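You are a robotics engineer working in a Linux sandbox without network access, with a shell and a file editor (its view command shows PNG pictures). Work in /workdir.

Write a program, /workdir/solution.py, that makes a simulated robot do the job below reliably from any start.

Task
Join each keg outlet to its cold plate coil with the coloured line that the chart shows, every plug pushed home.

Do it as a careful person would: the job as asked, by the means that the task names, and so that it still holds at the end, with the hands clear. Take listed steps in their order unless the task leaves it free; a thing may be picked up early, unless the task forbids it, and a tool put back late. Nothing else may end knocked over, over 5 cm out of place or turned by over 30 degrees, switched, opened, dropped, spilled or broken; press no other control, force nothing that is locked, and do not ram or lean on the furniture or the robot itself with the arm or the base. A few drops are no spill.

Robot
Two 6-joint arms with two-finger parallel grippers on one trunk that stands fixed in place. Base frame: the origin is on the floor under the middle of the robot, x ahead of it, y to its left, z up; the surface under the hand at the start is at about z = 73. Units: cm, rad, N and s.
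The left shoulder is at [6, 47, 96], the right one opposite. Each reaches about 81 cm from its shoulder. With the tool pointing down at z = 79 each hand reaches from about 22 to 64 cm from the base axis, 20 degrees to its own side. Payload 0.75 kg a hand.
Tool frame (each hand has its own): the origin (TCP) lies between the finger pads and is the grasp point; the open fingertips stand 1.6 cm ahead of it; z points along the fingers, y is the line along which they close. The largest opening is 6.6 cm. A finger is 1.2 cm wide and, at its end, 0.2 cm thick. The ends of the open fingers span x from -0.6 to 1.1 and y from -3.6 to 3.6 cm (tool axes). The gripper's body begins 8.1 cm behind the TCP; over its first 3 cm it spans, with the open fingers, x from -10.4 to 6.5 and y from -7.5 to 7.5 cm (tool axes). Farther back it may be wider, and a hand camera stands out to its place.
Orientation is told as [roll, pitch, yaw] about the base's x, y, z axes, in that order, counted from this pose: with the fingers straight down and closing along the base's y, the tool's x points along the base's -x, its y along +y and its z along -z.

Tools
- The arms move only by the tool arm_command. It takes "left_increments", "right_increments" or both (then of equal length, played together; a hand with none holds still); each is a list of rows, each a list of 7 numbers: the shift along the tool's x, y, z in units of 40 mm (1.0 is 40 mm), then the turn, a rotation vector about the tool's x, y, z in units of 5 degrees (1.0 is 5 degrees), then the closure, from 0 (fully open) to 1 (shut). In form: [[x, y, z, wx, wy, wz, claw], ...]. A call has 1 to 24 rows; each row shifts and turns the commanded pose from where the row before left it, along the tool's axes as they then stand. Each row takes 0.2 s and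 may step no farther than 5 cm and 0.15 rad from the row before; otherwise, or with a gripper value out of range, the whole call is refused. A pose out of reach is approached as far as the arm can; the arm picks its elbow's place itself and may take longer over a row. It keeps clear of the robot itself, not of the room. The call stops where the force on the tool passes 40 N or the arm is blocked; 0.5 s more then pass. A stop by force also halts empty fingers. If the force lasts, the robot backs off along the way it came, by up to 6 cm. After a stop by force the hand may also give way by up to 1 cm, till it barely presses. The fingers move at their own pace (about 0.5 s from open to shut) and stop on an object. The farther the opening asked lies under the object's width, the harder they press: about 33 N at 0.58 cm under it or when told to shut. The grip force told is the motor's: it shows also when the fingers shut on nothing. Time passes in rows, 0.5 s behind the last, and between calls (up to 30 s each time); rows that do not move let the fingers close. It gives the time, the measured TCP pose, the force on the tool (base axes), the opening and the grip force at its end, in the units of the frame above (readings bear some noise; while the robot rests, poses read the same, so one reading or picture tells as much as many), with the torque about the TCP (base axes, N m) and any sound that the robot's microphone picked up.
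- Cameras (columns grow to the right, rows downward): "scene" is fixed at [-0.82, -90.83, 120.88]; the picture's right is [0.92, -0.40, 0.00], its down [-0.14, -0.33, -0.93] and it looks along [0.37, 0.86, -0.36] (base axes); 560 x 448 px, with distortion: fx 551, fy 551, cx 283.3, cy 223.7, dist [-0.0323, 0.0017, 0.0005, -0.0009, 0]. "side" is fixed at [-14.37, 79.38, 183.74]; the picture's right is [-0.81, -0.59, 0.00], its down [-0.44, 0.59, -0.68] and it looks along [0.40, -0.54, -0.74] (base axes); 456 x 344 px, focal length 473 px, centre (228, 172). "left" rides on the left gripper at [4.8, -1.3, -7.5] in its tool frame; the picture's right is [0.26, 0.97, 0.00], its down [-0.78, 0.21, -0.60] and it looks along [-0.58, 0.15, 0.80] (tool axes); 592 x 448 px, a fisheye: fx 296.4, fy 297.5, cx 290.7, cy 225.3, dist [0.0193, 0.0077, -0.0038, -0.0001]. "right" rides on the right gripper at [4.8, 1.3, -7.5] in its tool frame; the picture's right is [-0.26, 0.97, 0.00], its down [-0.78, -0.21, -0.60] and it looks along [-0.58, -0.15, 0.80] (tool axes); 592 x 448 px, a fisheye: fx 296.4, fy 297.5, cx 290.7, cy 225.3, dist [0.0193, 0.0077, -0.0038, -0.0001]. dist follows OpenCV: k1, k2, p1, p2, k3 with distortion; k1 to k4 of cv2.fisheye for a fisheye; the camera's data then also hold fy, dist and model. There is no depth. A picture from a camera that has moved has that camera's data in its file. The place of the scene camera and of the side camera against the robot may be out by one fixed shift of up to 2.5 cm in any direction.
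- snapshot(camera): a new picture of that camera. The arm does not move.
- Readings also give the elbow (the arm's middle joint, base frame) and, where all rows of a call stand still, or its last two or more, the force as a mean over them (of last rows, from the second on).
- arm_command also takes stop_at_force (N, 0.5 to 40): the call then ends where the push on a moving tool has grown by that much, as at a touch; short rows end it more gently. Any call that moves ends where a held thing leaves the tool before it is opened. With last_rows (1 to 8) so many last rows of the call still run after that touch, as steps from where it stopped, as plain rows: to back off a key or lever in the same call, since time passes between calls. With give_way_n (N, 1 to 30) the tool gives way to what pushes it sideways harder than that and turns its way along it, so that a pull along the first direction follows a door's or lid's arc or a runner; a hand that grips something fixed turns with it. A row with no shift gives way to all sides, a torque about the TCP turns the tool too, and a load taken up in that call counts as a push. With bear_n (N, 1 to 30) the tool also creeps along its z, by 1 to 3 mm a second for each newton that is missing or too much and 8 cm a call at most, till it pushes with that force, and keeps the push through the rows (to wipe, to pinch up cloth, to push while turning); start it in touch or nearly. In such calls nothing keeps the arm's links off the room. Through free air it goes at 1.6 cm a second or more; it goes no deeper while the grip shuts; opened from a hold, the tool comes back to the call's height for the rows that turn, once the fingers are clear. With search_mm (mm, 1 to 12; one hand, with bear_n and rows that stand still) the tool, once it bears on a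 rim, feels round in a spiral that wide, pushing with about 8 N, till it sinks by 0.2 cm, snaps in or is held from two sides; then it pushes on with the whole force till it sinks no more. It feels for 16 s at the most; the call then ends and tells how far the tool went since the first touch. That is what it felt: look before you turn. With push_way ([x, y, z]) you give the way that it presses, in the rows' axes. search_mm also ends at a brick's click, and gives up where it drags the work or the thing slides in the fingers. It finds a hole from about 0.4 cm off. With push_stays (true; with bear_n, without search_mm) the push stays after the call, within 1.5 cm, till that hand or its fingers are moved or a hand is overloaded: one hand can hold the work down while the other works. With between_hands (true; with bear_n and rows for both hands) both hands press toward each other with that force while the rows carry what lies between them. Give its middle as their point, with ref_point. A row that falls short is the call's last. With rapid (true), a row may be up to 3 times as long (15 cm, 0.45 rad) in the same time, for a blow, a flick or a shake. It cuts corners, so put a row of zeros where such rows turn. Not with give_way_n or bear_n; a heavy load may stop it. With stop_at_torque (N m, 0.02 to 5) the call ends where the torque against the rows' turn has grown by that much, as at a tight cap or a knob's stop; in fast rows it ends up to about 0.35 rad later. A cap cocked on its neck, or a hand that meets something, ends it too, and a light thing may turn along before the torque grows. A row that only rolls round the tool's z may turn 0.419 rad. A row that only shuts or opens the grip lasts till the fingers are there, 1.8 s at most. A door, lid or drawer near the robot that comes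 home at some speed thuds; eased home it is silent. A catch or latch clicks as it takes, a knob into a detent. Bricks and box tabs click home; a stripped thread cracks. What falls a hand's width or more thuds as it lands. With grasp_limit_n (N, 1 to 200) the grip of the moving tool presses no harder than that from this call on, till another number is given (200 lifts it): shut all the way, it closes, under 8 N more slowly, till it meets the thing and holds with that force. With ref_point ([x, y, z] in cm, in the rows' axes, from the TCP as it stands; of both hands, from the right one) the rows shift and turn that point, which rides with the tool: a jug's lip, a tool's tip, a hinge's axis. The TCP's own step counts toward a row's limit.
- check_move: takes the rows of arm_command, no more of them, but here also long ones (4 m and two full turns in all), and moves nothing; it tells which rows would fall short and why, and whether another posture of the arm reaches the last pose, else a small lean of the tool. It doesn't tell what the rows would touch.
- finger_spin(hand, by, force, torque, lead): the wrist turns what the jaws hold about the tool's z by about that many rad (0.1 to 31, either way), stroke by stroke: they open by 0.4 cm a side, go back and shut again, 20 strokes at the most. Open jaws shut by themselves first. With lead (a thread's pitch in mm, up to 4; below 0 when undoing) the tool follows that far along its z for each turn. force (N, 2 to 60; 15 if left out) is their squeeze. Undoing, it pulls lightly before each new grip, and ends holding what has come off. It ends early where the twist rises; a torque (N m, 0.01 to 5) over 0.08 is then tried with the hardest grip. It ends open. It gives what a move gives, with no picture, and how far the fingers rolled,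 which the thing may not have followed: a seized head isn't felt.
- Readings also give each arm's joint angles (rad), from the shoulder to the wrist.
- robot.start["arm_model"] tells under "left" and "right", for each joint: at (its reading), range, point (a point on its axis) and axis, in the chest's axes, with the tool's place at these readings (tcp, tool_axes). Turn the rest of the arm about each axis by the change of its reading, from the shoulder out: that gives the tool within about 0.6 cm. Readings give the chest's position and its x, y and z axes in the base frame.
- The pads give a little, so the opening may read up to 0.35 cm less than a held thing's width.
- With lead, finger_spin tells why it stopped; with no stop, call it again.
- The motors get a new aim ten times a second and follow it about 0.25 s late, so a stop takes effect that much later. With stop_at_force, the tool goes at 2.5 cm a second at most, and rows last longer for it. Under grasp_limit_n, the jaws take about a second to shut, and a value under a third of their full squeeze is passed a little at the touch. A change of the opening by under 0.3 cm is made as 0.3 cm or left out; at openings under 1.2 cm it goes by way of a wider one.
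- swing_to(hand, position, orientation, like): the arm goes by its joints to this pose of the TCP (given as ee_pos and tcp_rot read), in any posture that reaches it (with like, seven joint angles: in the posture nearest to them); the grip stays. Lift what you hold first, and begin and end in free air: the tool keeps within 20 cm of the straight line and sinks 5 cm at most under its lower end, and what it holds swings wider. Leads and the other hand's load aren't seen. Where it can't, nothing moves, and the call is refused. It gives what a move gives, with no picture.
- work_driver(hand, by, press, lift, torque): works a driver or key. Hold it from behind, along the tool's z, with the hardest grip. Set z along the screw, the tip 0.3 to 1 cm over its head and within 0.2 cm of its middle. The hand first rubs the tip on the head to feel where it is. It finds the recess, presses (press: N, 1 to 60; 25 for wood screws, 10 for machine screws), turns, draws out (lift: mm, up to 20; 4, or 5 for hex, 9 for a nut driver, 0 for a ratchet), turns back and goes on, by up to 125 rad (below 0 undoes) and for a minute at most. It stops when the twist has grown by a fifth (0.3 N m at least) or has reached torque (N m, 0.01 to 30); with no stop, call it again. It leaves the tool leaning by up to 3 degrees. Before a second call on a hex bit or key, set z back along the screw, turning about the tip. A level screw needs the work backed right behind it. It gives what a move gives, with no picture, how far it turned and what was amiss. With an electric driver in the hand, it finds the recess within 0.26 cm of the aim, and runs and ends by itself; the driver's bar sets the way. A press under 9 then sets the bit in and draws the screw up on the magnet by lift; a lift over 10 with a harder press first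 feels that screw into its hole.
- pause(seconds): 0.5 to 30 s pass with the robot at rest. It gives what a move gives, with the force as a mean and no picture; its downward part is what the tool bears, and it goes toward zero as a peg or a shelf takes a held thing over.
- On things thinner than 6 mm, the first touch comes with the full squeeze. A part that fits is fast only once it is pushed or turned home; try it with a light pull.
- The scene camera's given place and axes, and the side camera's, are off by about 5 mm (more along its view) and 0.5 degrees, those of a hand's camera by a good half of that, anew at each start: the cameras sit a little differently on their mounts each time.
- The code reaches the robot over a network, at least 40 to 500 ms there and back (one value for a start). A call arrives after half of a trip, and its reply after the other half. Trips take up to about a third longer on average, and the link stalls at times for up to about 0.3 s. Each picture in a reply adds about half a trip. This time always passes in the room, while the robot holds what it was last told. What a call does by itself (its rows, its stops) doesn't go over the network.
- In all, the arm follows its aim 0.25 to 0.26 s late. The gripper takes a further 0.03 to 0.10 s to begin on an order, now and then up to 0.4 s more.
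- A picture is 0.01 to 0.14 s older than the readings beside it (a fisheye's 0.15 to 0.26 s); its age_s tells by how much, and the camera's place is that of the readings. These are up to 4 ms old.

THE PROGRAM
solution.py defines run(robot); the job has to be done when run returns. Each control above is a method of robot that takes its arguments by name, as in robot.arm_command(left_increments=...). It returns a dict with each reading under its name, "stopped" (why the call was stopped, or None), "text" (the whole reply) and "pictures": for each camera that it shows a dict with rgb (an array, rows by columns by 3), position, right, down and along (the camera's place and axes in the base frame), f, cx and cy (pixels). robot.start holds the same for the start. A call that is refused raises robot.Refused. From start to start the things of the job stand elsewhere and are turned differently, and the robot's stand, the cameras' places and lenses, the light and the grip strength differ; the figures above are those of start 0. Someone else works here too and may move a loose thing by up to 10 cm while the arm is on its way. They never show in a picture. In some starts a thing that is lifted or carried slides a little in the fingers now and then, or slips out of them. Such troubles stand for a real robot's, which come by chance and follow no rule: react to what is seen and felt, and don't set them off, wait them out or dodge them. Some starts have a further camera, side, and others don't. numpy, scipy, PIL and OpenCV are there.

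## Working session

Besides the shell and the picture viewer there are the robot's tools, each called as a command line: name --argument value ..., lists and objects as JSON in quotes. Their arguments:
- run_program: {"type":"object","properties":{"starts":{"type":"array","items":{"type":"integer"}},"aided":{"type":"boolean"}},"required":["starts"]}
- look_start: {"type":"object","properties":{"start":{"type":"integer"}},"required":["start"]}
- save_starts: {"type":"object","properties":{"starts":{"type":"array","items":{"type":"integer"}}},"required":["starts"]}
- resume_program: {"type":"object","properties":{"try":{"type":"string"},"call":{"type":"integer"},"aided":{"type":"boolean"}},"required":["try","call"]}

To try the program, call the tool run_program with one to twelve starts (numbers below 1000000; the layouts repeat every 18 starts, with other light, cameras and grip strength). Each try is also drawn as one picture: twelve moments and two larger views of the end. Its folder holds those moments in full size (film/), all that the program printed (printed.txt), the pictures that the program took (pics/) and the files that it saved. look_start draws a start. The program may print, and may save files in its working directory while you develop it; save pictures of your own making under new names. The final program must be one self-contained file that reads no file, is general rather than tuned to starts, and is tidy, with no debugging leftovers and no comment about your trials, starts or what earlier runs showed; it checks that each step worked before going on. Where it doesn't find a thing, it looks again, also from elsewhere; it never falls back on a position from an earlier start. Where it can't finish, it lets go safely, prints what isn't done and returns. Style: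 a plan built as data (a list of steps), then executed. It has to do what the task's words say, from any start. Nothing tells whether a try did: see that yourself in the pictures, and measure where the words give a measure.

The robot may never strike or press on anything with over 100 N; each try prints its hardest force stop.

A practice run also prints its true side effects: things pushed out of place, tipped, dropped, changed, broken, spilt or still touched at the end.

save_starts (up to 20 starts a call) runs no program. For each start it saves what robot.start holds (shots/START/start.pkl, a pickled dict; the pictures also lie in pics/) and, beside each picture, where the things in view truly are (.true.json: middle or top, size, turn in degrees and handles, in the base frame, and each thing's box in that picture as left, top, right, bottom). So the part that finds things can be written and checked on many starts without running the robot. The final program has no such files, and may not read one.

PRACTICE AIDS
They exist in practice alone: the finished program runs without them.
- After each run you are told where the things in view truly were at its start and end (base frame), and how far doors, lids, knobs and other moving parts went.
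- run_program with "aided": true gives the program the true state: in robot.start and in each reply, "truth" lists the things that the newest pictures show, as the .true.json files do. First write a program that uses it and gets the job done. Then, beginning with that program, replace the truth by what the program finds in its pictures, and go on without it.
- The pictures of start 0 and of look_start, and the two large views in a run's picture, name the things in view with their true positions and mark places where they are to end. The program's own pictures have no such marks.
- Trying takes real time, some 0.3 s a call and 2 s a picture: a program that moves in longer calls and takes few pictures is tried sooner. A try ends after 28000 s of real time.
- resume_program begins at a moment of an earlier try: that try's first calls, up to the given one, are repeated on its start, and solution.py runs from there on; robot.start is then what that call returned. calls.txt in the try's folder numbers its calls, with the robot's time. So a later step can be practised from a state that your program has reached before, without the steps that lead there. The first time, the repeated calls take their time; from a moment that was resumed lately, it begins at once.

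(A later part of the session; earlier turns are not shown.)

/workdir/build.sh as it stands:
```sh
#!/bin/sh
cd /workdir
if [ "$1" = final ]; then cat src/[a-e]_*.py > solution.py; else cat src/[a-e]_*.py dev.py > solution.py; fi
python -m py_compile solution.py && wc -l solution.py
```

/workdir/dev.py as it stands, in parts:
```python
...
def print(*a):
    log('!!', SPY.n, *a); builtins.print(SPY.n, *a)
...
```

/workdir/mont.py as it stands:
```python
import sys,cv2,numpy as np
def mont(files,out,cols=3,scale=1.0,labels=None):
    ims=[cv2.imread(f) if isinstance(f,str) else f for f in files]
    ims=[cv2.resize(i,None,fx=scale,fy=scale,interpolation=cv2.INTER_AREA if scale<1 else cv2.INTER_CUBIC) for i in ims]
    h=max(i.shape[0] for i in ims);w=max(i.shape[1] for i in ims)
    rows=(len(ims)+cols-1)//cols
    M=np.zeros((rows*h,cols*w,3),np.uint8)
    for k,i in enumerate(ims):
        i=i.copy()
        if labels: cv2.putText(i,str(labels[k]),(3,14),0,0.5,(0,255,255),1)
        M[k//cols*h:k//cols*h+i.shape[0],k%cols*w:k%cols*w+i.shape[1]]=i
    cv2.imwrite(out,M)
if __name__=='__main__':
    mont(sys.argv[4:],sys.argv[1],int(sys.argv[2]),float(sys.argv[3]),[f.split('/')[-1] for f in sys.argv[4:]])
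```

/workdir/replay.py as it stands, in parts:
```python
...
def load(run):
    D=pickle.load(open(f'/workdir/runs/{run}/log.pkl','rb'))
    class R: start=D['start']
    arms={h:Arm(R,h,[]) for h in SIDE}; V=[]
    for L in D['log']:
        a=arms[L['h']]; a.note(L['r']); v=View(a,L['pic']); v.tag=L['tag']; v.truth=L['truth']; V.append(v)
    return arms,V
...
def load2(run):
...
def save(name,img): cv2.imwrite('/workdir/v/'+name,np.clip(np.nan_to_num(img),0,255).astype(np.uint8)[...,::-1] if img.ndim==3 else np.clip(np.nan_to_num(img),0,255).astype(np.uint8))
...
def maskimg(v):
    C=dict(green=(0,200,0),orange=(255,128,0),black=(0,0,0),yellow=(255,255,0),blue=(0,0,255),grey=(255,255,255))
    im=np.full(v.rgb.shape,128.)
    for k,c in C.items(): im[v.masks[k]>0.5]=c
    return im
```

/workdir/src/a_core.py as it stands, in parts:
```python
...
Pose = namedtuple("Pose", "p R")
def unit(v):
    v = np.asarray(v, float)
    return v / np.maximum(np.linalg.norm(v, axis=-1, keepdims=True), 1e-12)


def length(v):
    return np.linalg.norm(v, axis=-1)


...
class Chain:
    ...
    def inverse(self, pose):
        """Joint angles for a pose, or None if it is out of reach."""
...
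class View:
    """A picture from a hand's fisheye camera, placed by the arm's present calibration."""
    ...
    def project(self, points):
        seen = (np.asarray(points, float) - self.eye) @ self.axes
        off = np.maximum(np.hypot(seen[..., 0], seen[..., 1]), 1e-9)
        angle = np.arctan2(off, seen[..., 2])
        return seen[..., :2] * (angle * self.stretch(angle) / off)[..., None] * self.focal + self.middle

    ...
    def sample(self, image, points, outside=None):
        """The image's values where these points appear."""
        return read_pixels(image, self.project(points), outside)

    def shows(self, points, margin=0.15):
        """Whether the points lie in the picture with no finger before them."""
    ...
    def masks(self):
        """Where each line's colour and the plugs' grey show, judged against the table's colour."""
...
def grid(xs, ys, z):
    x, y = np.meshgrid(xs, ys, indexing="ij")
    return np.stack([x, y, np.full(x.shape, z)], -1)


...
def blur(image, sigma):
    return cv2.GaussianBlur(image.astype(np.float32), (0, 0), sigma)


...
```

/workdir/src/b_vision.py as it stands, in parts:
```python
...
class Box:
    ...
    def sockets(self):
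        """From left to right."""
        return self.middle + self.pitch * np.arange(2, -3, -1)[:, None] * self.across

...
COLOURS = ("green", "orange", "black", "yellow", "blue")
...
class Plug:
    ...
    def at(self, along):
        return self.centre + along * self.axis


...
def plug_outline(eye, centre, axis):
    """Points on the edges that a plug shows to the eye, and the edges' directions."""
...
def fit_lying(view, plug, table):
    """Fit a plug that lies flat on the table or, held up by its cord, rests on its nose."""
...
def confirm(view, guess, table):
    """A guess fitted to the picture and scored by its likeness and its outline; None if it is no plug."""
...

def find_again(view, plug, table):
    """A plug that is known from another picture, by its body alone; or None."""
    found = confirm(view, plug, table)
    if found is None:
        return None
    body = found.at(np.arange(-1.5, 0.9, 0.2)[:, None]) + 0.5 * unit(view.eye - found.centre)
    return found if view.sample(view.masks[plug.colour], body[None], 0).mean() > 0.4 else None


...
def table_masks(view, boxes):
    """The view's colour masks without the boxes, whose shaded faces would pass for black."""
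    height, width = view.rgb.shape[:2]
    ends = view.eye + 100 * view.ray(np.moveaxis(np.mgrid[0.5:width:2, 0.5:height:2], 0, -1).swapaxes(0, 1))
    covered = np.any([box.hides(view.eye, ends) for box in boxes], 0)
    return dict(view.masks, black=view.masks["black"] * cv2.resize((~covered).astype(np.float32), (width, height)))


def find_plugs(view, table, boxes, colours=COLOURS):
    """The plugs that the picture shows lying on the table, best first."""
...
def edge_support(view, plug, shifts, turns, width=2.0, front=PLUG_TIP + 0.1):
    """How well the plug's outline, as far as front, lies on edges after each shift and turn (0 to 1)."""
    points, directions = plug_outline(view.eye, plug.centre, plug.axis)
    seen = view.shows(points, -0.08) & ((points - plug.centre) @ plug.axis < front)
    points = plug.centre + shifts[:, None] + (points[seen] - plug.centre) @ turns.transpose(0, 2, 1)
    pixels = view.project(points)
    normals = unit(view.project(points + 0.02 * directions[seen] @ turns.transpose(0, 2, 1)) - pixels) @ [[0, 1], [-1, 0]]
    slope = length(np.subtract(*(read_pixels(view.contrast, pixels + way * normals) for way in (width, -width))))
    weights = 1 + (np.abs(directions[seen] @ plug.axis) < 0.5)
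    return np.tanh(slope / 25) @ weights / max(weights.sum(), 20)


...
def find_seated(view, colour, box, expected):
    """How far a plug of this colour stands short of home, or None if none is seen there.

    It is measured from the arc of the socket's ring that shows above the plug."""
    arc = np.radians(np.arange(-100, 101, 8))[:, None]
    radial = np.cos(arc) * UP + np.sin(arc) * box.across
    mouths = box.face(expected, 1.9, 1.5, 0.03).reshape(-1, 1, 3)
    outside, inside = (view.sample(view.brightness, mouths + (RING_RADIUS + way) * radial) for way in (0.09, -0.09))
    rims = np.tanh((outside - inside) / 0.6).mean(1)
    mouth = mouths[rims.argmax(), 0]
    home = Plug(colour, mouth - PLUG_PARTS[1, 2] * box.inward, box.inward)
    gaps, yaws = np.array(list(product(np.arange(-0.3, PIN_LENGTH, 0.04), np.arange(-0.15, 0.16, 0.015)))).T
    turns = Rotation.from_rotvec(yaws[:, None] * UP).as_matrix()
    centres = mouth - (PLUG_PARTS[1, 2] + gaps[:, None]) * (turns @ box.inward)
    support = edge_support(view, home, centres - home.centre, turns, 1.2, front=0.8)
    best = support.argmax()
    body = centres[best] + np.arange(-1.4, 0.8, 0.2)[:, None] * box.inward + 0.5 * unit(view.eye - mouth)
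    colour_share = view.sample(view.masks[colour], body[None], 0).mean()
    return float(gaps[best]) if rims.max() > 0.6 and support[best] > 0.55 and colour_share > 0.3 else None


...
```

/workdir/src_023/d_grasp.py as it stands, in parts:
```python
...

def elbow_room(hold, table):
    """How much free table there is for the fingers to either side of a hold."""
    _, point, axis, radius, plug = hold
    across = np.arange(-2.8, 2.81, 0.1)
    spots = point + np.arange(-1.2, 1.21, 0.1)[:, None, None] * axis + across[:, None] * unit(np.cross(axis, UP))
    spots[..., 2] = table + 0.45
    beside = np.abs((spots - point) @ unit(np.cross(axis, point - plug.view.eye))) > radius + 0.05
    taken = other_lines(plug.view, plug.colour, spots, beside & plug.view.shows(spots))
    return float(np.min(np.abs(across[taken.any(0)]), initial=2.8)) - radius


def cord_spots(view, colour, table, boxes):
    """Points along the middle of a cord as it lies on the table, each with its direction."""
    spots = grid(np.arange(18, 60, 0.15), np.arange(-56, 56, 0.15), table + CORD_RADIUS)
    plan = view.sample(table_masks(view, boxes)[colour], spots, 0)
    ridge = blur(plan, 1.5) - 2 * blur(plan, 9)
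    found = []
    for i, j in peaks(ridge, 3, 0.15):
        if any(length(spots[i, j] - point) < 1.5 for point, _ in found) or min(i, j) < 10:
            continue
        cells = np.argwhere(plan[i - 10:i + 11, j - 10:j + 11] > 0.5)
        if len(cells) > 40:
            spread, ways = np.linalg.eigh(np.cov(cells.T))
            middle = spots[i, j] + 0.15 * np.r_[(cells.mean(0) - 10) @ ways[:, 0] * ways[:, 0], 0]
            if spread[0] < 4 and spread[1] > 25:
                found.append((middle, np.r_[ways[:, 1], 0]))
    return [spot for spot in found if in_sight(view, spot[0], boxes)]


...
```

View /workdir/v/a.png

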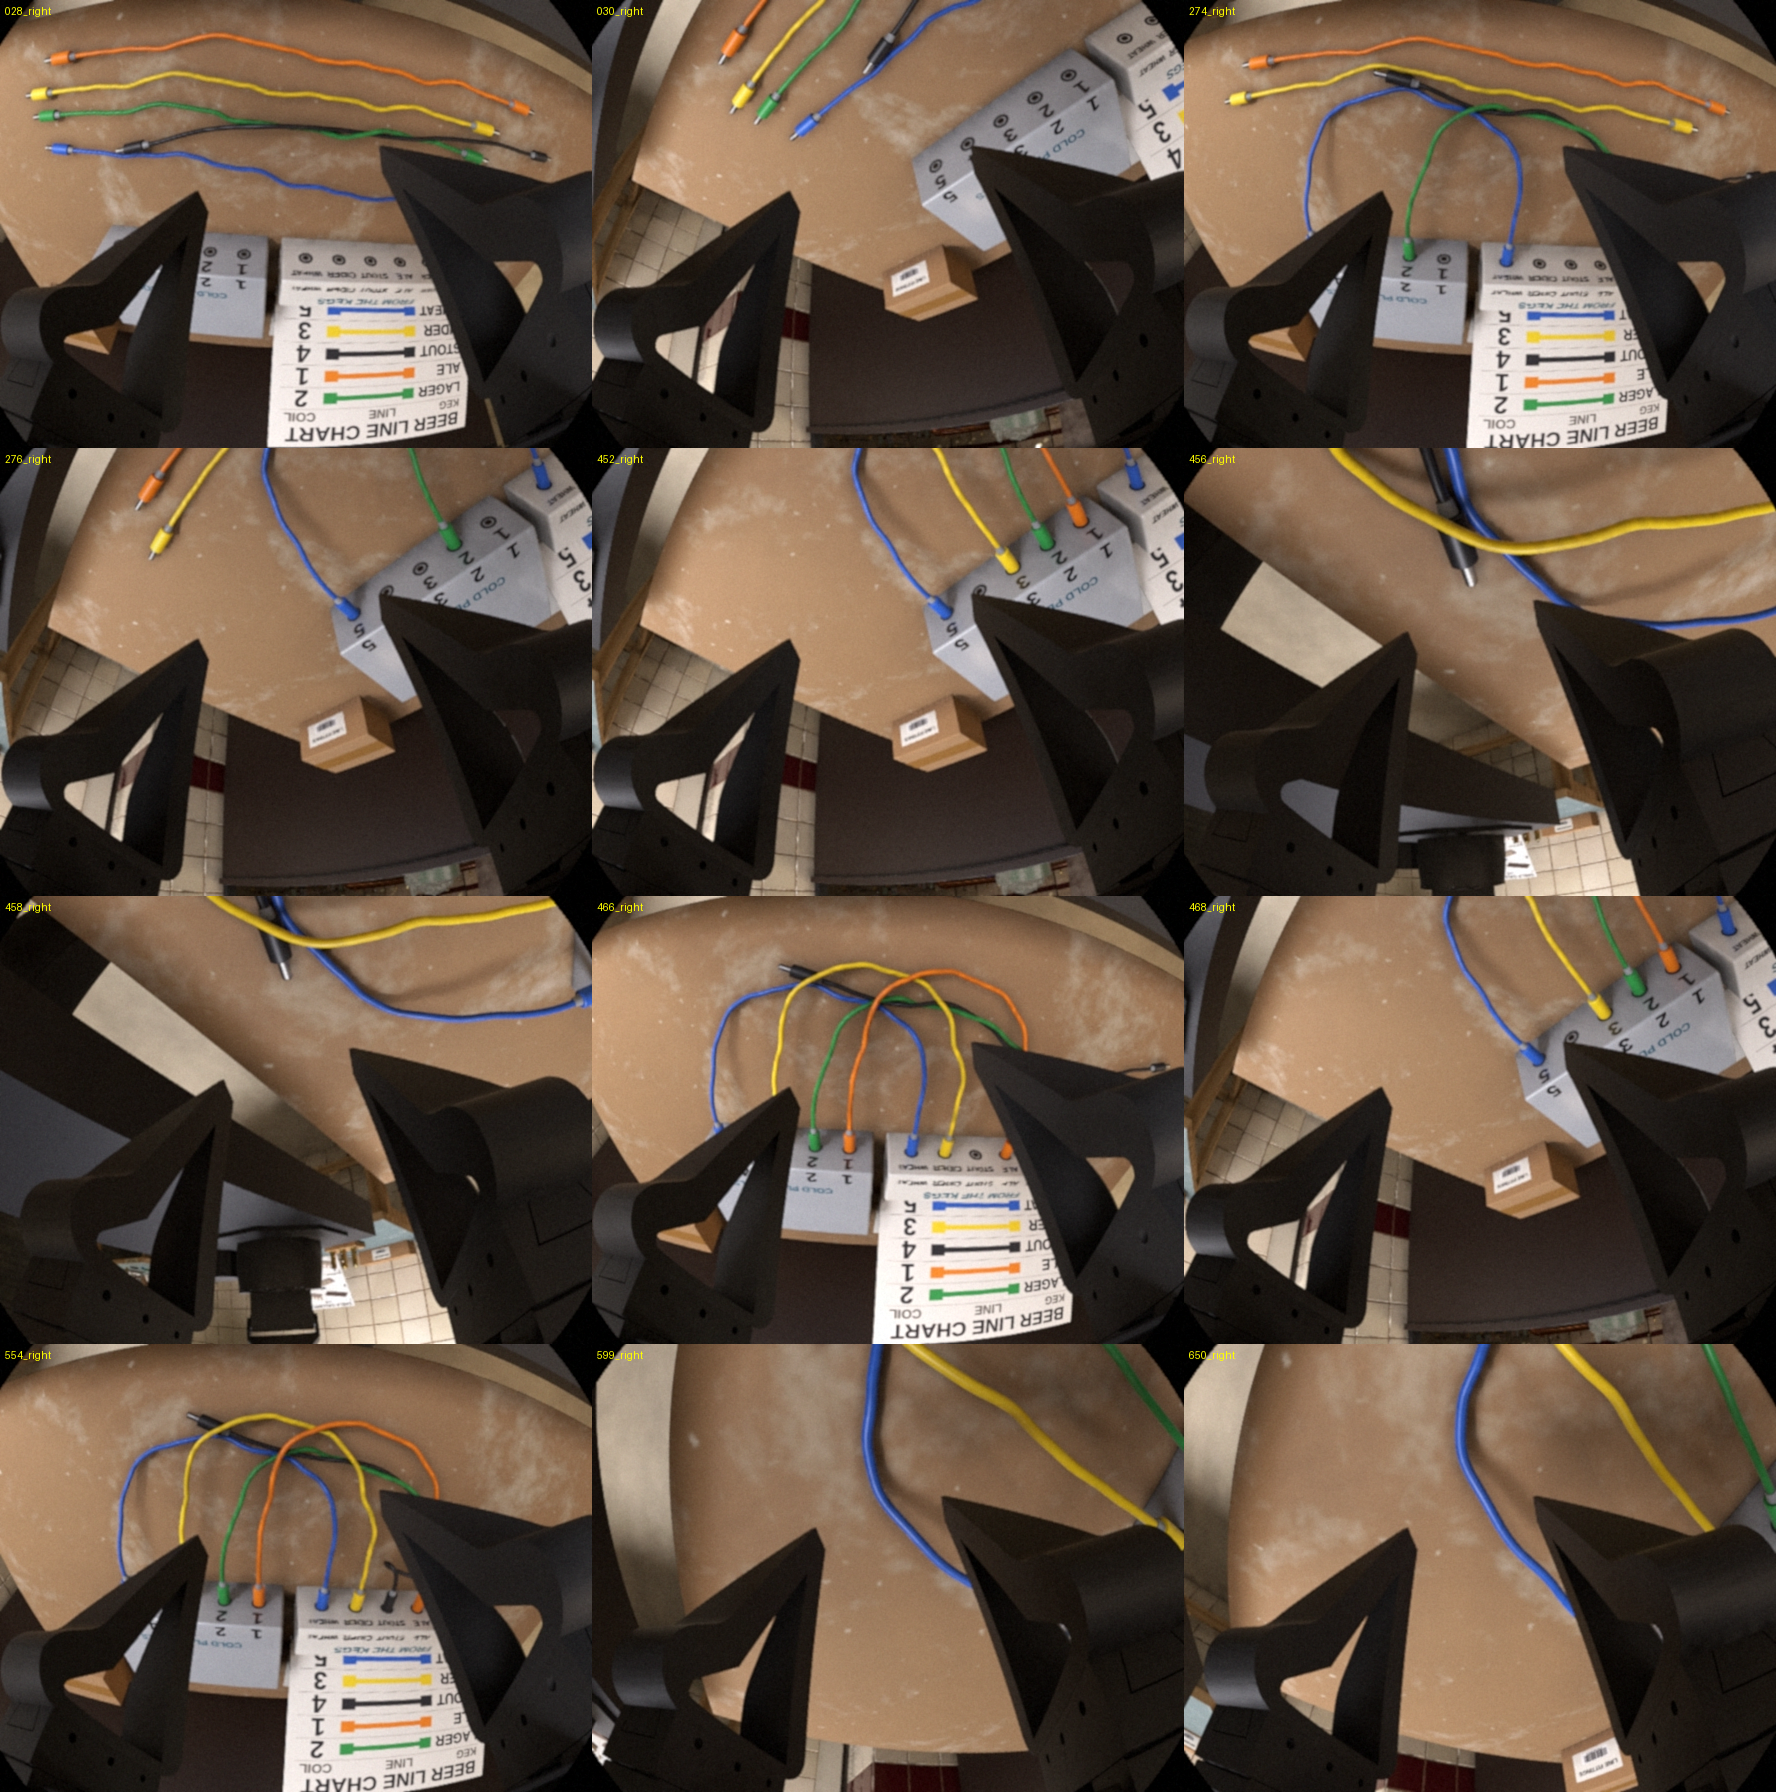

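```bash
cd /workdir; cp -r src src_024; ./build.sh; cat replay.py; cat mk.py; cat mkresume.py; cat sh.py; cat st.py
```

```text
1777 solution.py
import pickle,sys,time,glob
from mont import mont
import numpy as np
np.set_printoptions(precision=2, suppress=True, linewidth=170)
exec(''.join(open(f).read() for f in sorted(glob.glob('/workdir/src/[a-d]_*.py'))))
def load(run):
    D=pickle.load(open(f'/workdir/runs/{run}/log.pkl','rb'))
    class R: start=D['start']
    arms={h:Arm(R,h,[]) for h in SIDE}; V=[]
    for L in D['log']:
        a=arms[L['h']]; a.note(L['r']); v=View(a,L['pic']); v.tag=L['tag']; v.truth=L['truth']; V.append(v)
    return arms,V
def true_plug(v,p):
    return min((np.array(t['centre']) for t in v.truth if t['name']==p.colour+' line plug'),key=lambda t:length(t-p.centre),default=np.zeros(3))
def load2(run):
    D=pickle.load(open(f'/workdir/runs/{run}/views.pkl','rb'))
    class R: start=D['start']
    arms={h:Arm(R,h,[]) for h in SIDE}; V=[]
    last={}
    for L in D['views']: last[L['h']]=L
    for h,L in last.items(): arms[h].offsets=L['offsets']; arms[h].mount_error=L['mount_error']
    for L in D['views']:
        a=arms[L['h']]; a.reading=Pose(*L['reading']); a.angles=L['angles']; a.width=L['width']
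        pic=dict(L['pic']); pic['rgb']=cv2.imdecode(pic['rgb'],1)
        v=View(a,pic); v.n=L['n']; v.ctx=L['ctx']; v.truth=L['truth']; V.append(v)
    return arms,V,[Box(*b) for b in D['boxes']],D['table']
def save(name,img): cv2.imwrite('/workdir/v/'+name,np.clip(np.nan_to_num(img),0,255).astype(np.uint8)[...,::-1] if img.ndim==3 else np.clip(np.nan_to_num(img),0,255).astype(np.uint8))
def sheet(run,ns,cols=2,scale=1.0,name='a.png',gain=1.0):
    D=pickle.load(open(f'/workdir/runs/{run}/views.pkl','rb')); W={L['n']:L for L in D['views']}; ims=[]
    for n in ns:
        n=min(W,key=lambda k:abs(k-n)); im=cv2.imdecode(W[n]['pic']['rgb'],1)[::-1,::-1].copy()
        im=cv2.resize(np.clip(im*float(gain),0,255).astype(np.uint8),None,fx=scale,fy=scale,interpolation=cv2.INTER_AREA)
        cv2.putText(im,f"{n} {W[n]['h'][0]} {W[n]['ctx'][-1:]}",(5,16),0,0.5,(255,255,0),1); ims.append(im)
    while len(ims)%cols: ims.append(0*ims[0])
    save(name,np.vstack([np.hstack(ims[i:i+cols]) for i in range(0,len(ims),cols)]))
def true_plugs(v,boxes):
    """true plugs mapped to the calibrated frame"""
    mid=(boxes[0].middle+boxes[1].middle)/2
    d=boxes[0].middle-boxes[1].middle; R=turn((np.arctan2(d[1],d[0])-np.pi/2)*UP)
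    T=np.array([53.46,5*round(mid[1]/5),77.5]); out=[]
    for t in v.truth:
        if t['name'].endswith('line plug'):
            c=t['name'].split()[0]; ctr=np.array(t['centre'])
            L=[u for u in v.truth if u['name']==c+' beer line']
            if not L: continue
            e=min(np.array(L[0]['corners']),key=lambda e:length(e-ctr))
            out.append(Plug(c,R@(ctr-T)+mid,R@unit(ctr-e),length(ctr-e)))
    return out
def maskimg(v):
    C=dict(green=(0,200,0),orange=(255,128,0),black=(0,0,0),yellow=(255,255,0),blue=(0,0,255),grey=(255,255,255))
    im=np.full(v.rgb.shape,128.)
    for k,c in C.items(): im[v.masks[k]>0.5]=c
    return im
from replay import *
ims=[]; cache={}
for a in sys.argv[1:]:
    run,n=a.split(':'); run=glob.glob(f'/workdir/runs/{run[:3]}_start{run[3:]}')[0].split('/')[-1]
    if run not in cache: cache[run]=load2(run)
    arms,V,boxes,table=cache[run]; v=min(V,key=lambda v:abs(v.n-int(n)))
    im=np.clip(v.rgb*1.2,0,255).astype(np.uint8)
    for p in find_plugs(v,table,boxes):
        for q in v.project(plug_outline(v.eye,p.centre,p.axis)[0]): cv2.circle(im,tuple(np.round(q).astype(int)),0,(255,0,255),-1)
        print(a,p.colour,p.centre,round(p.score,2))
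    ims.append(np.vstack([im[::-1,::-1][130:],maskimg(v)[::-1,::-1][130:]]))
while len(ims)>3 and len(ims)%3: ims.append(0*ims[0])
save('a.png',np.vstack([np.hstack(ims[i:i+3]) for i in range(0,len(ims),3)]))
"""python mkresume.py RUN CALL: dev build that takes calibration and state from an earlier run"""
from replay import *
import os
run,call=sys.argv[1],int(sys.argv[2])
arms,V,boxes,table=load2(run); seen={}
yc=5*round((boxes[0].middle[1]+boxes[1].middle[1])/10)
W=dict(green=(0,1),orange=(1,0),black=(2,3),yellow=(3,2),blue=(4,4)); done=set()
for v in V:
    if v.n<=call:
        for t in v.truth:
            if t['name'].endswith('line plug') and abs(t['centre'][2]-77.5)<0.2 and t['centre'][0]>52.2: done.add((t['name'].split()[0],int(t['centre'][1]<yc)))
src=f'''

def _plan(job):
    job.table={table!r}; job.boxes=[Box(np.array(m), y, p) for m, y, p in {[(b.middle.tolist(),float(b.yaw),float(b.pitch)) for b in boxes]!r}]
    for a,(o,m) in zip(job.arms,{[(a.offsets.tolist(),a.mount_error.tolist()) for a in arms.values()]!r}): a.offsets=np.array(o); a.mount_error=np.array(m)
    job.plan=[Step(c,col,Socket(job.boxes[k],{W!r}[c][k])) for c in ('black','blue','green','yellow','orange') for k,col in enumerate(COLUMNS)]
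    for s in job.plan: s.placed=s.done=(s.colour,list(COLUMNS).index(s.column)) in {done!r}
Job.make_plan=_plan
'''.replace('np.float64','')
os.system('./build.sh'); open('solution.py','a').write(src); print(sorted(done))
from replay import *
ns=[int(a) for a in sys.argv[2].split(',')]
sheet(sys.argv[1],ns,cols=int(sys.argv[3]) if len(sys.argv)>3 else 2,scale=float(sys.argv[4]) if len(sys.argv)>4 else 1.0,gain=1.25)
import sys,re,glob,pickle,numpy as np
for run in sorted(sum((glob.glob(f'/workdir/runs/{a}') for a in sys.argv[1:]),[])):
    ev=[]; big=[]
    for l in open(run+'/log.txt'):
        m=re.match(r'> (\d+) aim_grasp .*-> G\(cost (\S+) <(\w+) \w+> (\w).*cord (\w+) direct (\w+)',l)
        if m: ev.append(m.group(3)[:3]+m.group(4)+('c' if m.group(5)=='True' else '' if m.group(6)=='True' else 'i'))
        m=re.match(r'> (\d+) choose',l)
        if m: ev.append('|'+m.group(1))
        if re.match(r'> \d+ lay_down',l): ev[-1]+='~'
        if re.match(r'> \d+ reseat',l): ev[-1]+='R'
        if re.match(r'> \d+ push_home.*False',l): ev[-1]+='x'
        m=re.match(r'!! (\d+) Trouble.*?: (.*)',l)
        if m: ev.append(f'[{m.group(1)} {m.group(2)[:18]}]')
        m=re.match(r"\s+(\d+) \S+ \[(.*?)\] (\w) \[.*?\] F \[(.*?)\]",l)
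        if m:
            if 'pop' in l: ev.append(f'POP{m.group(1)}')
            if 'thud' in l: ev.append(f'THUD{m.group(1)}')
            if 'left the' in l or 'slip' in l: ev.append(f'SLIP{m.group(1)}')
            F=np.linalg.norm([float(x) for x in m.group(4).split()])
            if m.group(2).strip("'") in ('','line_up','lay_down','let_go','take','lift','carry','aim_grasp','choose','check_seat','put_down') and F>9: big.append(f"{m.group(1)}{m.group(2).strip(chr(39))[:3]}:{F:.0f}")
    off=set(); last={}
    D=pickle.load(open(run+'/views.pkl','rb'))
    for L in D['views']:
        for t in L['truth'] or []:
            if t['name'].endswith('line plug') and t['centre'][2]<71 and t['name'][:3] not in {o[0] for o in off}: off.add((t['name'][:3],L['n']))
    print(run.split('start')[-1],' '.join(ev)[:520],('F '+' '.join(big[:8])) if big else '','OFF' if off else '',off or '')
```

run_program --starts '[111]' --aided true

```text
start 111: the program ran to its end; ended at 990 s after 495 calls; force stops 0; side effects: none; picture: runs/025_start111/film.png
truly, at the start (base frame, cm): green beer line middle [34.6, -8.4, 73.5]; green line plug middle [35.7, 21.8, 73.8], turned -1.0 degrees; green line plug middle [33.6, -38.7, 73.8], turned 179.0 degrees; orange beer line middle [26.4, -3.8, 73.4]; orange line plug middle [26.8, 26.6, 73.8], turned 179.0 degrees; orange line plug middle [26.0, -34.2, 73.8], turned 0.0 degrees; black beer line middle [35.0, 4.8, 73.7]; black line plug middle [33.0, 35.1, 73.8], turned -178.0 degrees; black line plug middle [39.0, -25.2, 73.8], turned 12.0 degrees; yellow beer line middle [30.8, -8.8, 73.4]; yellow line plug middle [31.3, 21.6, 73.8], turned 179.0 degrees; yellow line plug middle [30.3, -39.2,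 73.8], turned -1.0 degrees; blue beer line middle [42.5, -7.8, 73.4]; blue line plug middle [46.1, 22.4, 73.8], turned 173.0 degrees; blue line plug middle [38.9, -38.0, 73.8], turned 173.0 degrees
truly, at the end (base frame, cm): green beer line middle [39.2, 0.4, 75.7]; green line plug middle [52.4, 19.5, 77.5], turned 92.0 degrees; green line plug middle [52.4, -14.5, 77.5], turned 87.0 degrees; orange beer line middle [37.3, 1.7, 75.6]; orange line plug middle [52.4, 14.5, 77.5], turned 97.0 degrees; orange line plug middle [52.4, -9.5, 77.5], turned -92.0 degrees; black beer line middle [39.0, -6.3, 75.2]; black line plug middle [52.4, 9.5, 77.5], turned 90.0 degrees; black line plug middle [52.4, -24.5, 77.5], turned 90.0 degrees; yellow beer line middle [37.3, -7.5, 75.3]; yellow line plug middle [52.4, 4.5, 77.5], turned -89.0 degrees; yellow line plug middle [52.4, -19.5, 77.5], turned 72.0 degrees; blue beer line middle [38.5, -14.4, 75.5]; blue line plug middle [52.4, -0.5, 77.5], turned -89.0 degrees; blue line plug middle [52.4, -29.5, 77.5], turned 108.0 degrees
495 All ten plugs are home.
done 10 tries [1, 1, 1, 1, 2, 1, 1, 1, 1, 1] cpu 65
```

```bash
cd /workdir; cat runs/024_start111/pics/456_right.json; echo; python st.py '025_*'; cat >> replay.py <<'E'
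def load3(run,dev,names):
    """views of a final-build run, with the calibration of a dev run on the same start"""
    import json
    from PIL import Image
    arms,V,boxes,table=load2(dev); out=[]
    for name,width in names:
        a=arms[name.split('_')[1]]; J=json.load(open(f'/workdir/runs/{run}/pics/{name}.json'))
        J=dict(J); J['rgb']=np.array(Image.open(f'/workdir/runs/{run}/pics/{name}.png').convert('RGB')); J['position']=np.array(J['position'])
        m=[v for v in V if v.arm is a][-1].mount
        A=Rotation.from_matrix(np.array([J[k] for k in ('right','down','along')]).T).as_matrix()
        R=A@m.R.T; a.reading=Pose(J['position']-R@m.p,R); a.angles=a.chain.inverse(a.reading); a.width=width
        v=View(a,J); v.n=int(name.split('_')[0]); out.append(v)
    return arms,out,boxes,table
E
cat > t27.py <<'E'
from replay import *
arms,V,boxes,table=load3('024_start111','025_start111',[('450_right',6.6),('456_right',4.5),('458_right',4.5),('466_right',6.6),('554_right',6.6),('599_right',4.5),('274_right',6.6),('446_left',6.6)])
ims=[]
for v in V:
    P=find_plugs(v,table,boxes,['black']); print(v.n,[(p.centre,p.axis,round(p.score,2)) for p in P])
    im=np.clip(v.rgb*1.2,0,255).astype(np.uint8)
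    for p in P:
        for q in v.project(plug_outline(v.eye,p.centre,p.axis)[0]): cv2.circle(im,tuple(np.round(q).astype(int)),0,(255,0,255),-1)
    for pt,ax in cord_spots(v,'black',table,boxes): cv2.circle(im,tuple(np.round(v.project(pt)).astype(int)),3,(0,255,255),-1)
    ims.append(np.vstack([im[:300],maskimg(v)[:300]]))
far=find_plugs(V[0],table,boxes,['black'])[0]
for v in V[1:3]:
    p,a=fit_lying(v,far,table); print(v.n,v.shows(np.array([far.at(-2.1), far.at(1.1)]), 0.0),p.centre,p.axis,a,find_again(v,far,table))
save('a.png',np.vstack([np.hstack(ims[i:i+3]) for i in (0,3)]))
E
python t27.py
```

```text
{"position": [34.04, -9.54, 87.7], "right": [0.8248, -0.5611, 0.0702], "down": [-0.3696, -0.4409, 0.818], "along": [-0.428, -0.7006, -0.571], "f": 296.4, "cx": 290.7, "cy": 225.3, "fy": 297.5, "dist": [0.0193, 0.0077, -0.0038, -0.0001], "model": "fisheye", "age_s": 0.234}
111 |43 blul blur |127 blal blar |209 grelc~ |233 grer grel |315 yell yelr |398 orar oral   
450 [(array([ 29.72, -15.29,  73.91]), array([-0.32, -0.95, -0.  ]), 0.58)]
456 []
458 []
466 [(array([ 29.7 , -15.28,  73.91]), array([-0.36, -0.93, -0.  ]), 0.64)]
554 [(array([ 29.32, -15.79,  73.91]), array([-0.44, -0.9 , -0.  ]), 0.51)]
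599 []
274 [(array([ 29.32, -15.11,  73.91]), array([-0.28, -0.96, -0.  ]), 0.84), (array([ 30.79, -10.77,  73.92]), array([ 0.36,  0.93, -0.  ]), 0.53)]
446 [(array([34.22, 43.05, 73.92]), array([-0.28,  0.96, -0.  ]), 0.94), (array([ 29.69, -15.16,  73.92]), array([-0.34, -0.94,  0.  ]), 0.56)]
456 [ True  True] [ 29.78 -15.31  74.  ] [-0.32 -0.95 -0.04] 0.6666666666666666 None
458 [ True  True] [ 29.77 -15.31  74.  ] [-0.3  -0.95 -0.05] 0.7936507936507936 None
```

View /workdir/v/a.png

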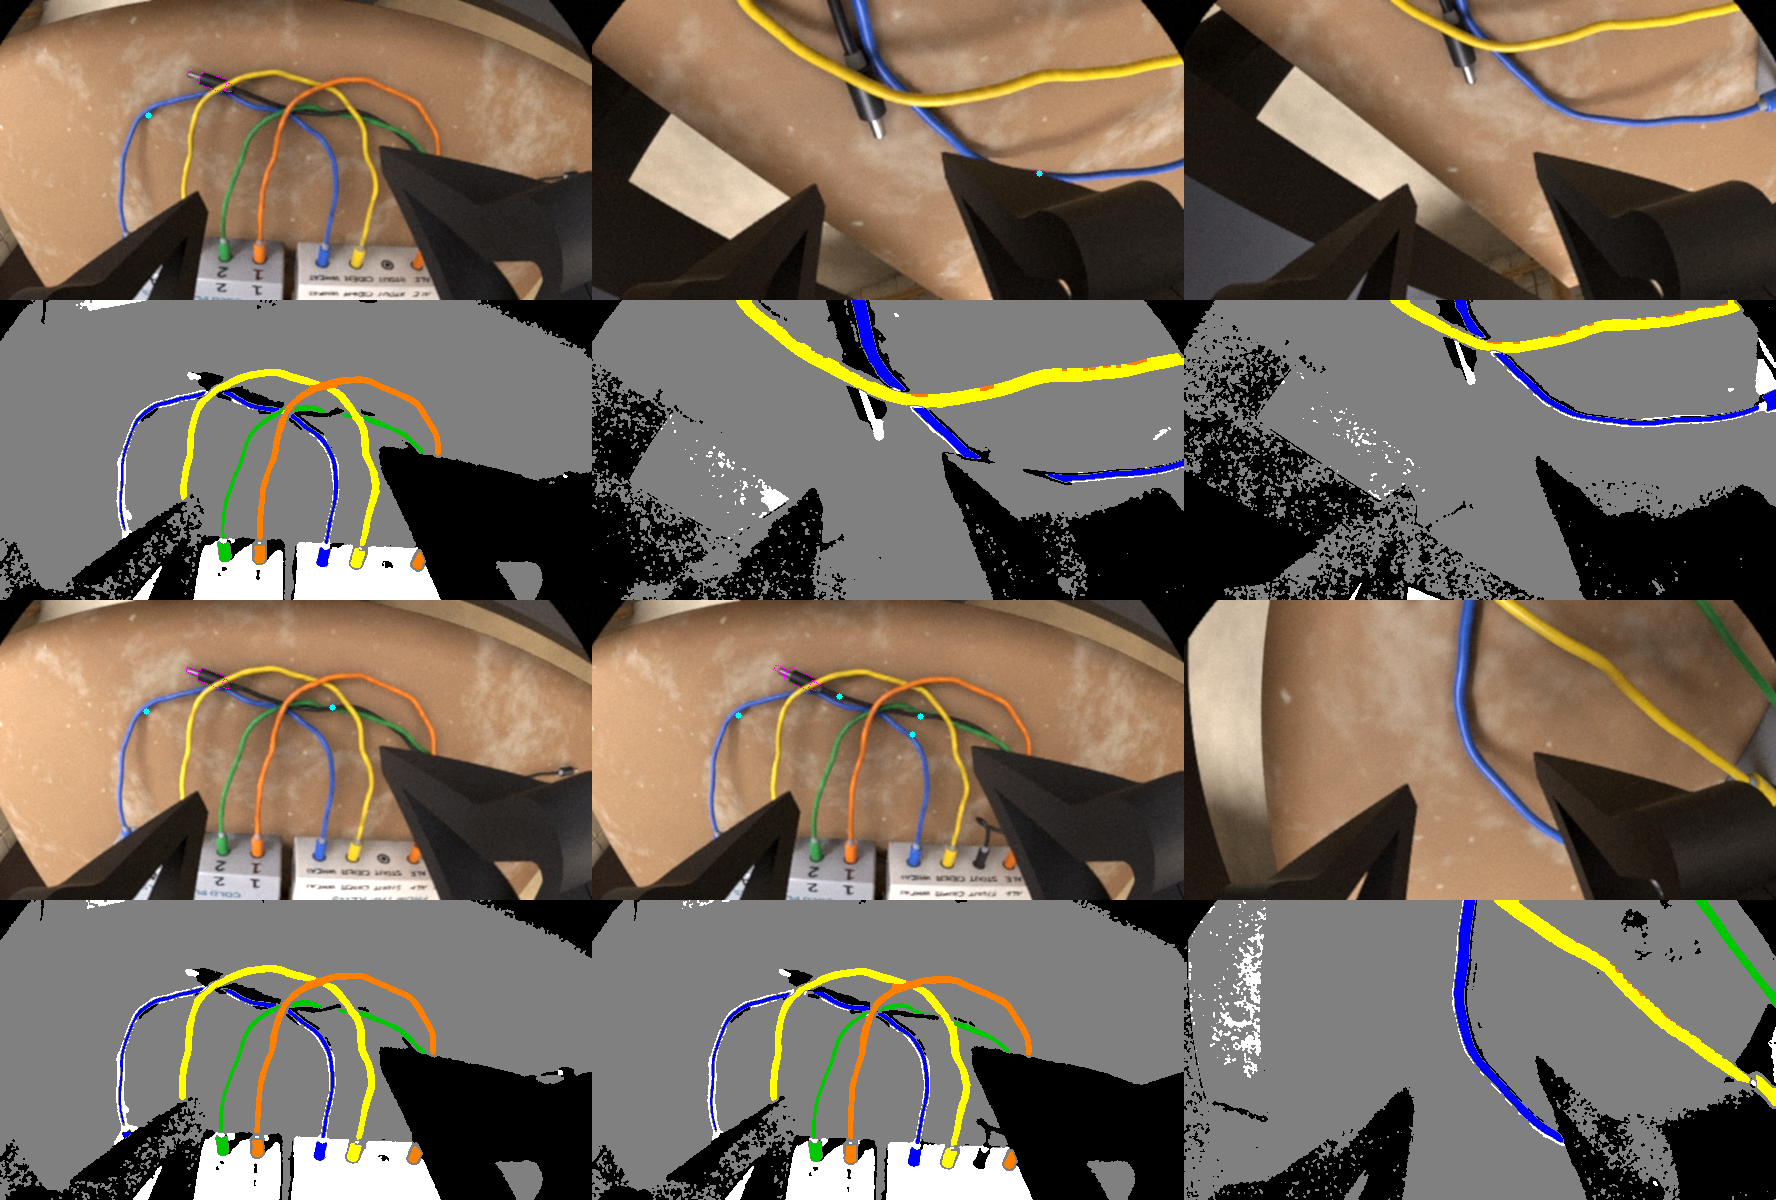

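```bash
cd /workdir
python - <<'E'
def rep(a,b):
    global s
    assert s.count(a)==1,a
    s=s.replace(a,b)
p='/workdir/src/b_vision.py'; s=open(p).read()
rep('''def find_again(view, plug, table):
    """A plug that is known from another picture, by its body alone; or None."""
    found = confirm(view, plug, table)
    if found is None:
        return None
    body = found.at(np.arange(-1.5, 0.9, 0.2)[:, None]) + 0.5 * unit(view.eye - found.centre)
    return found if view.sample(view.masks[plug.colour], body[None], 0).mean() > 0.4 else None
''','''def shows_colour(view, plug):
    """Whether a plug's body has its colour, though a highlight or another line may cover much of it."""
    sideways = unit(np.cross(plug.axis, view.eye - plug.centre))
    body = plug.at(np.arange(-1.5, 0.9, 0.2)[:, None, None]) + np.arange(-0.6, 0.61, 0.1)[:, None] * sideways
    shares = {colour: view.sample(view.masks[colour], body, 0).mean() for colour in COLOURS}
    shows_colour.info = shares
    return shares[plug.colour] > max(0.25, 0.6 * max(shares.values()))


def find_again(view, plug, table):
    """A plug that is known from another picture, by its body alone; or None."""
    found = confirm(view, plug, table)
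    return found if found and shows_colour(view, found) else None
''')
rep('''    body = centres[best] + np.arange(-1.4, 0.8, 0.2)[:, None] * box.inward + 0.5 * unit(view.eye - mouth)
    colour_share = view.sample(view.masks[colour], body[None], 0).mean()
    return float(gaps[best]) if rims.max() > 0.6 and support[best] > 0.55 and colour_share > 0.3 else None
''','''    is_there = rims.max() > 0.6 and support[best] > 0.55 and shows_colour(view, replace(home, centre=centres[best]))
    return float(gaps[best]) if is_there else None
''')
open(p,'w').write(s)
E
cat > t28.py <<'E'
from replay import *
import re
arms,V,boxes,table=load3('024_start111','025_start111',[('450_right',6.6),('456_right',4.5),('458_right',4.5)])
far=find_plugs(V[0],table,boxes,['black'])[0]
for v in V[1:3]: print(v.n,find_again(v,far,table) is not None,{k:round(float(x),2) for k,x in shows_colour.info.items()})
W=dict(green=(0,1),orange=(1,0),black=(2,3),yellow=(3,2),blue=(4,4))
R={}
for run in sorted(glob.glob('/workdir/runs/023_*')):
    run=run.split('/')[-1]; arms,V,boxes,table=load2(run); byn={v.n:v for v in V}
    for l in open(f'/workdir/runs/{run}/log.txt'):
        m=re.match(r'> (\d+) check_seat \(<(\w+) (\w)(\d)>\) -> (\S+)',l)
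        if m:
            v=max((v for v in V if v.n<=int(m[1])),key=lambda v:v.n); box=boxes[m[3]=='R']
            shows_colour.info=None
            g=find_seated(v,m[2],box,box.sockets[int(m[4])]); i=shows_colour.info
            if g is None: print(run,v.n,m[2],m[5],i)
            if i: R.setdefault(m[2],[]).append((i[m[2]],max(x for c,x in i.items() if c!=m[2])))
for c,x in R.items(): x=np.array(x); print(c,len(x),np.sort(x[:,0])[:4],np.sort(x[:,1])[-3:])
E
time python t28.py
```

```text
456 True {'green': 0.0, 'orange': 0.02, 'black': 0.33, 'yellow': 0.37, 'blue': 0.0}
458 True {'green': 0.0, 'orange': 0.0, 'black': 0.4, 'yellow': 0.33, 'blue': 0.0}Traceback (most recent call last):
  File "/workdir/t28.py", line 15, in <module>
    g=find_seated(v,m[2],box,box.sockets[int(m[4])]); i=shows_colour.info
  File "<string>", line 727, in find_seated
  File "<string>", line 691, in edge_support
  File "<string>", line 691, in <genexpr>
  File "<string>", line 375, in read_pixels
ValueError: cannot reshape array of size 0 into shape (0,2)

real	0m3.944s
user	0m3.861s
sys	0m0.223s
```

```bash
cd /workdir
python - <<'E'
def rep(a,b):
    global s
    assert s.count(a)==1,a
    s=s.replace(a,b)
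p='/workdir/src/b_vision.py'; s=open(p).read()
rep('''    seen = view.shows(points, -0.08) & ((points - plug.centre) @ plug.axis < front)
''','''    seen = view.shows(points, -0.08) & ((points - plug.centre) @ plug.axis < front)
    if not seen.any():
        return np.zeros(len(shifts))
''')
open(p,'w').write(s)
p='/workdir/t28.py'; s=open(p).read()
rep("box=boxes[m[3]=='R']","box=min(boxes,key=lambda b:length(b.sockets[int(m[4])]-v.tool.p))")
open(p,'w').write(s)
E
time python t28.py
```

```text
456 True {'green': 0.0, 'orange': 0.02, 'black': 0.33, 'yellow': 0.37, 'blue': 0.0}
458 True {'green': 0.0, 'orange': 0.0, 'black': 0.4, 'yellow': 0.33, 'blue': 0.0}
black 48 [1. 1. 1. 1.] [0. 0. 0.]
blue 49 [1. 1. 1. 1.] [0. 0. 0.]
green 48 [1. 1. 1. 1.] [0. 0. 0.]
orange 48 [1. 1. 1. 1.] [0. 0. 0.]
yellow 50 [1. 1. 1. 1.] [0. 0. 0.]
real	0m41.423s
user	0m40.460s
sys	0m1.067s
```

```bash
cd /workdir
python - <<'E'
def rep(a,b):
    global s
    assert s.count(a)==1,a
    s=s.replace(a,b)
p='/workdir/src/b_vision.py'; s=open(p).read()
rep("    shows_colour.info = shares\n","")
open(p,'w').write(s)
p='/workdir/src/d_grasp.py'; s=open(p).read()
rep('''    plan = view.sample(table_masks(view, boxes)[colour], spots, 0)
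    ridge = blur(plan, 1.5) - 2 * blur(plan, 9)
''','''    plan = view.sample(table_masks(view, boxes)[colour], spots, 0)
    others = sum(view.sample(view.masks[other], spots, 0) for other in COLOURS if other not in (colour, "black"))
    ridge = blur(plan - others, 1.5) - 2 * blur(plan, 9)  # the shaded side of another cord would pass for black
''')
rep('''def elbow_room(hold, table):
''','''def lines_beside(plug):
    """The colours of the lines that show close to a plug."""
    spots = plug.centre + grid(*[np.arange(-2.5, 2.5, 0.1)] * 2, 0.0)
    return {colour for colour in COLOURS if plug.view.sample(plug.view.masks[colour], spots, 0).mean() > 0.03}


def elbow_room(hold, table):
''')
open(p,'w').write(s)
E
cat > t29.py <<'E'
from replay import *
arms,V,boxes,table=load3('024_start111','025_start111',[('450_right',6.6),('456_right',4.5),('458_right',4.5),('466_right',6.6),('554_right',6.6),('550_left',6.6),('552_left',6.6),('274_right',6.6),('446_left',6.6)])
ims=[]
for v in V:
    P=find_plugs(v,table,boxes,['black']); print(v.n,[(p.centre,lines_beside(p)) for p in P])
    im=np.clip(v.rgb*1.2,0,255).astype(np.uint8)
    for c,k in (('black',(0,255,255)),('green',(255,0,255)),('yellow',(255,0,0))):
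        for pt,ax in cord_spots(v,c,table,boxes): cv2.circle(im,tuple(np.round(v.project(pt)).astype(int)),2,k,-1)
    ims.append(im[:300])
save('a.png',np.vstack([np.hstack(ims[i:i+3]) for i in (0,3,6)]))
E
python t29.py
```

```text
450 [(array([ 29.72, -15.29,  73.91]), {'black', 'yellow', 'blue'})]
456 []
458 []
466 [(array([ 29.7 , -15.28,  73.91]), {'black', 'yellow', 'blue'})]
554 [(array([ 29.32, -15.79,  73.91]), {'black', 'yellow'})]
550 []
552 []
274 [(array([ 29.32, -15.11,  73.91]), {'black', 'yellow', 'blue'}), (array([ 30.79, -10.77,  73.92]), {'black', 'yellow', 'blue'})]
446 [(array([34.22, 43.05, 73.92]), {'black'}), (array([ 29.69, -15.16,  73.92]), {'black', 'yellow', 'blue'})]
```

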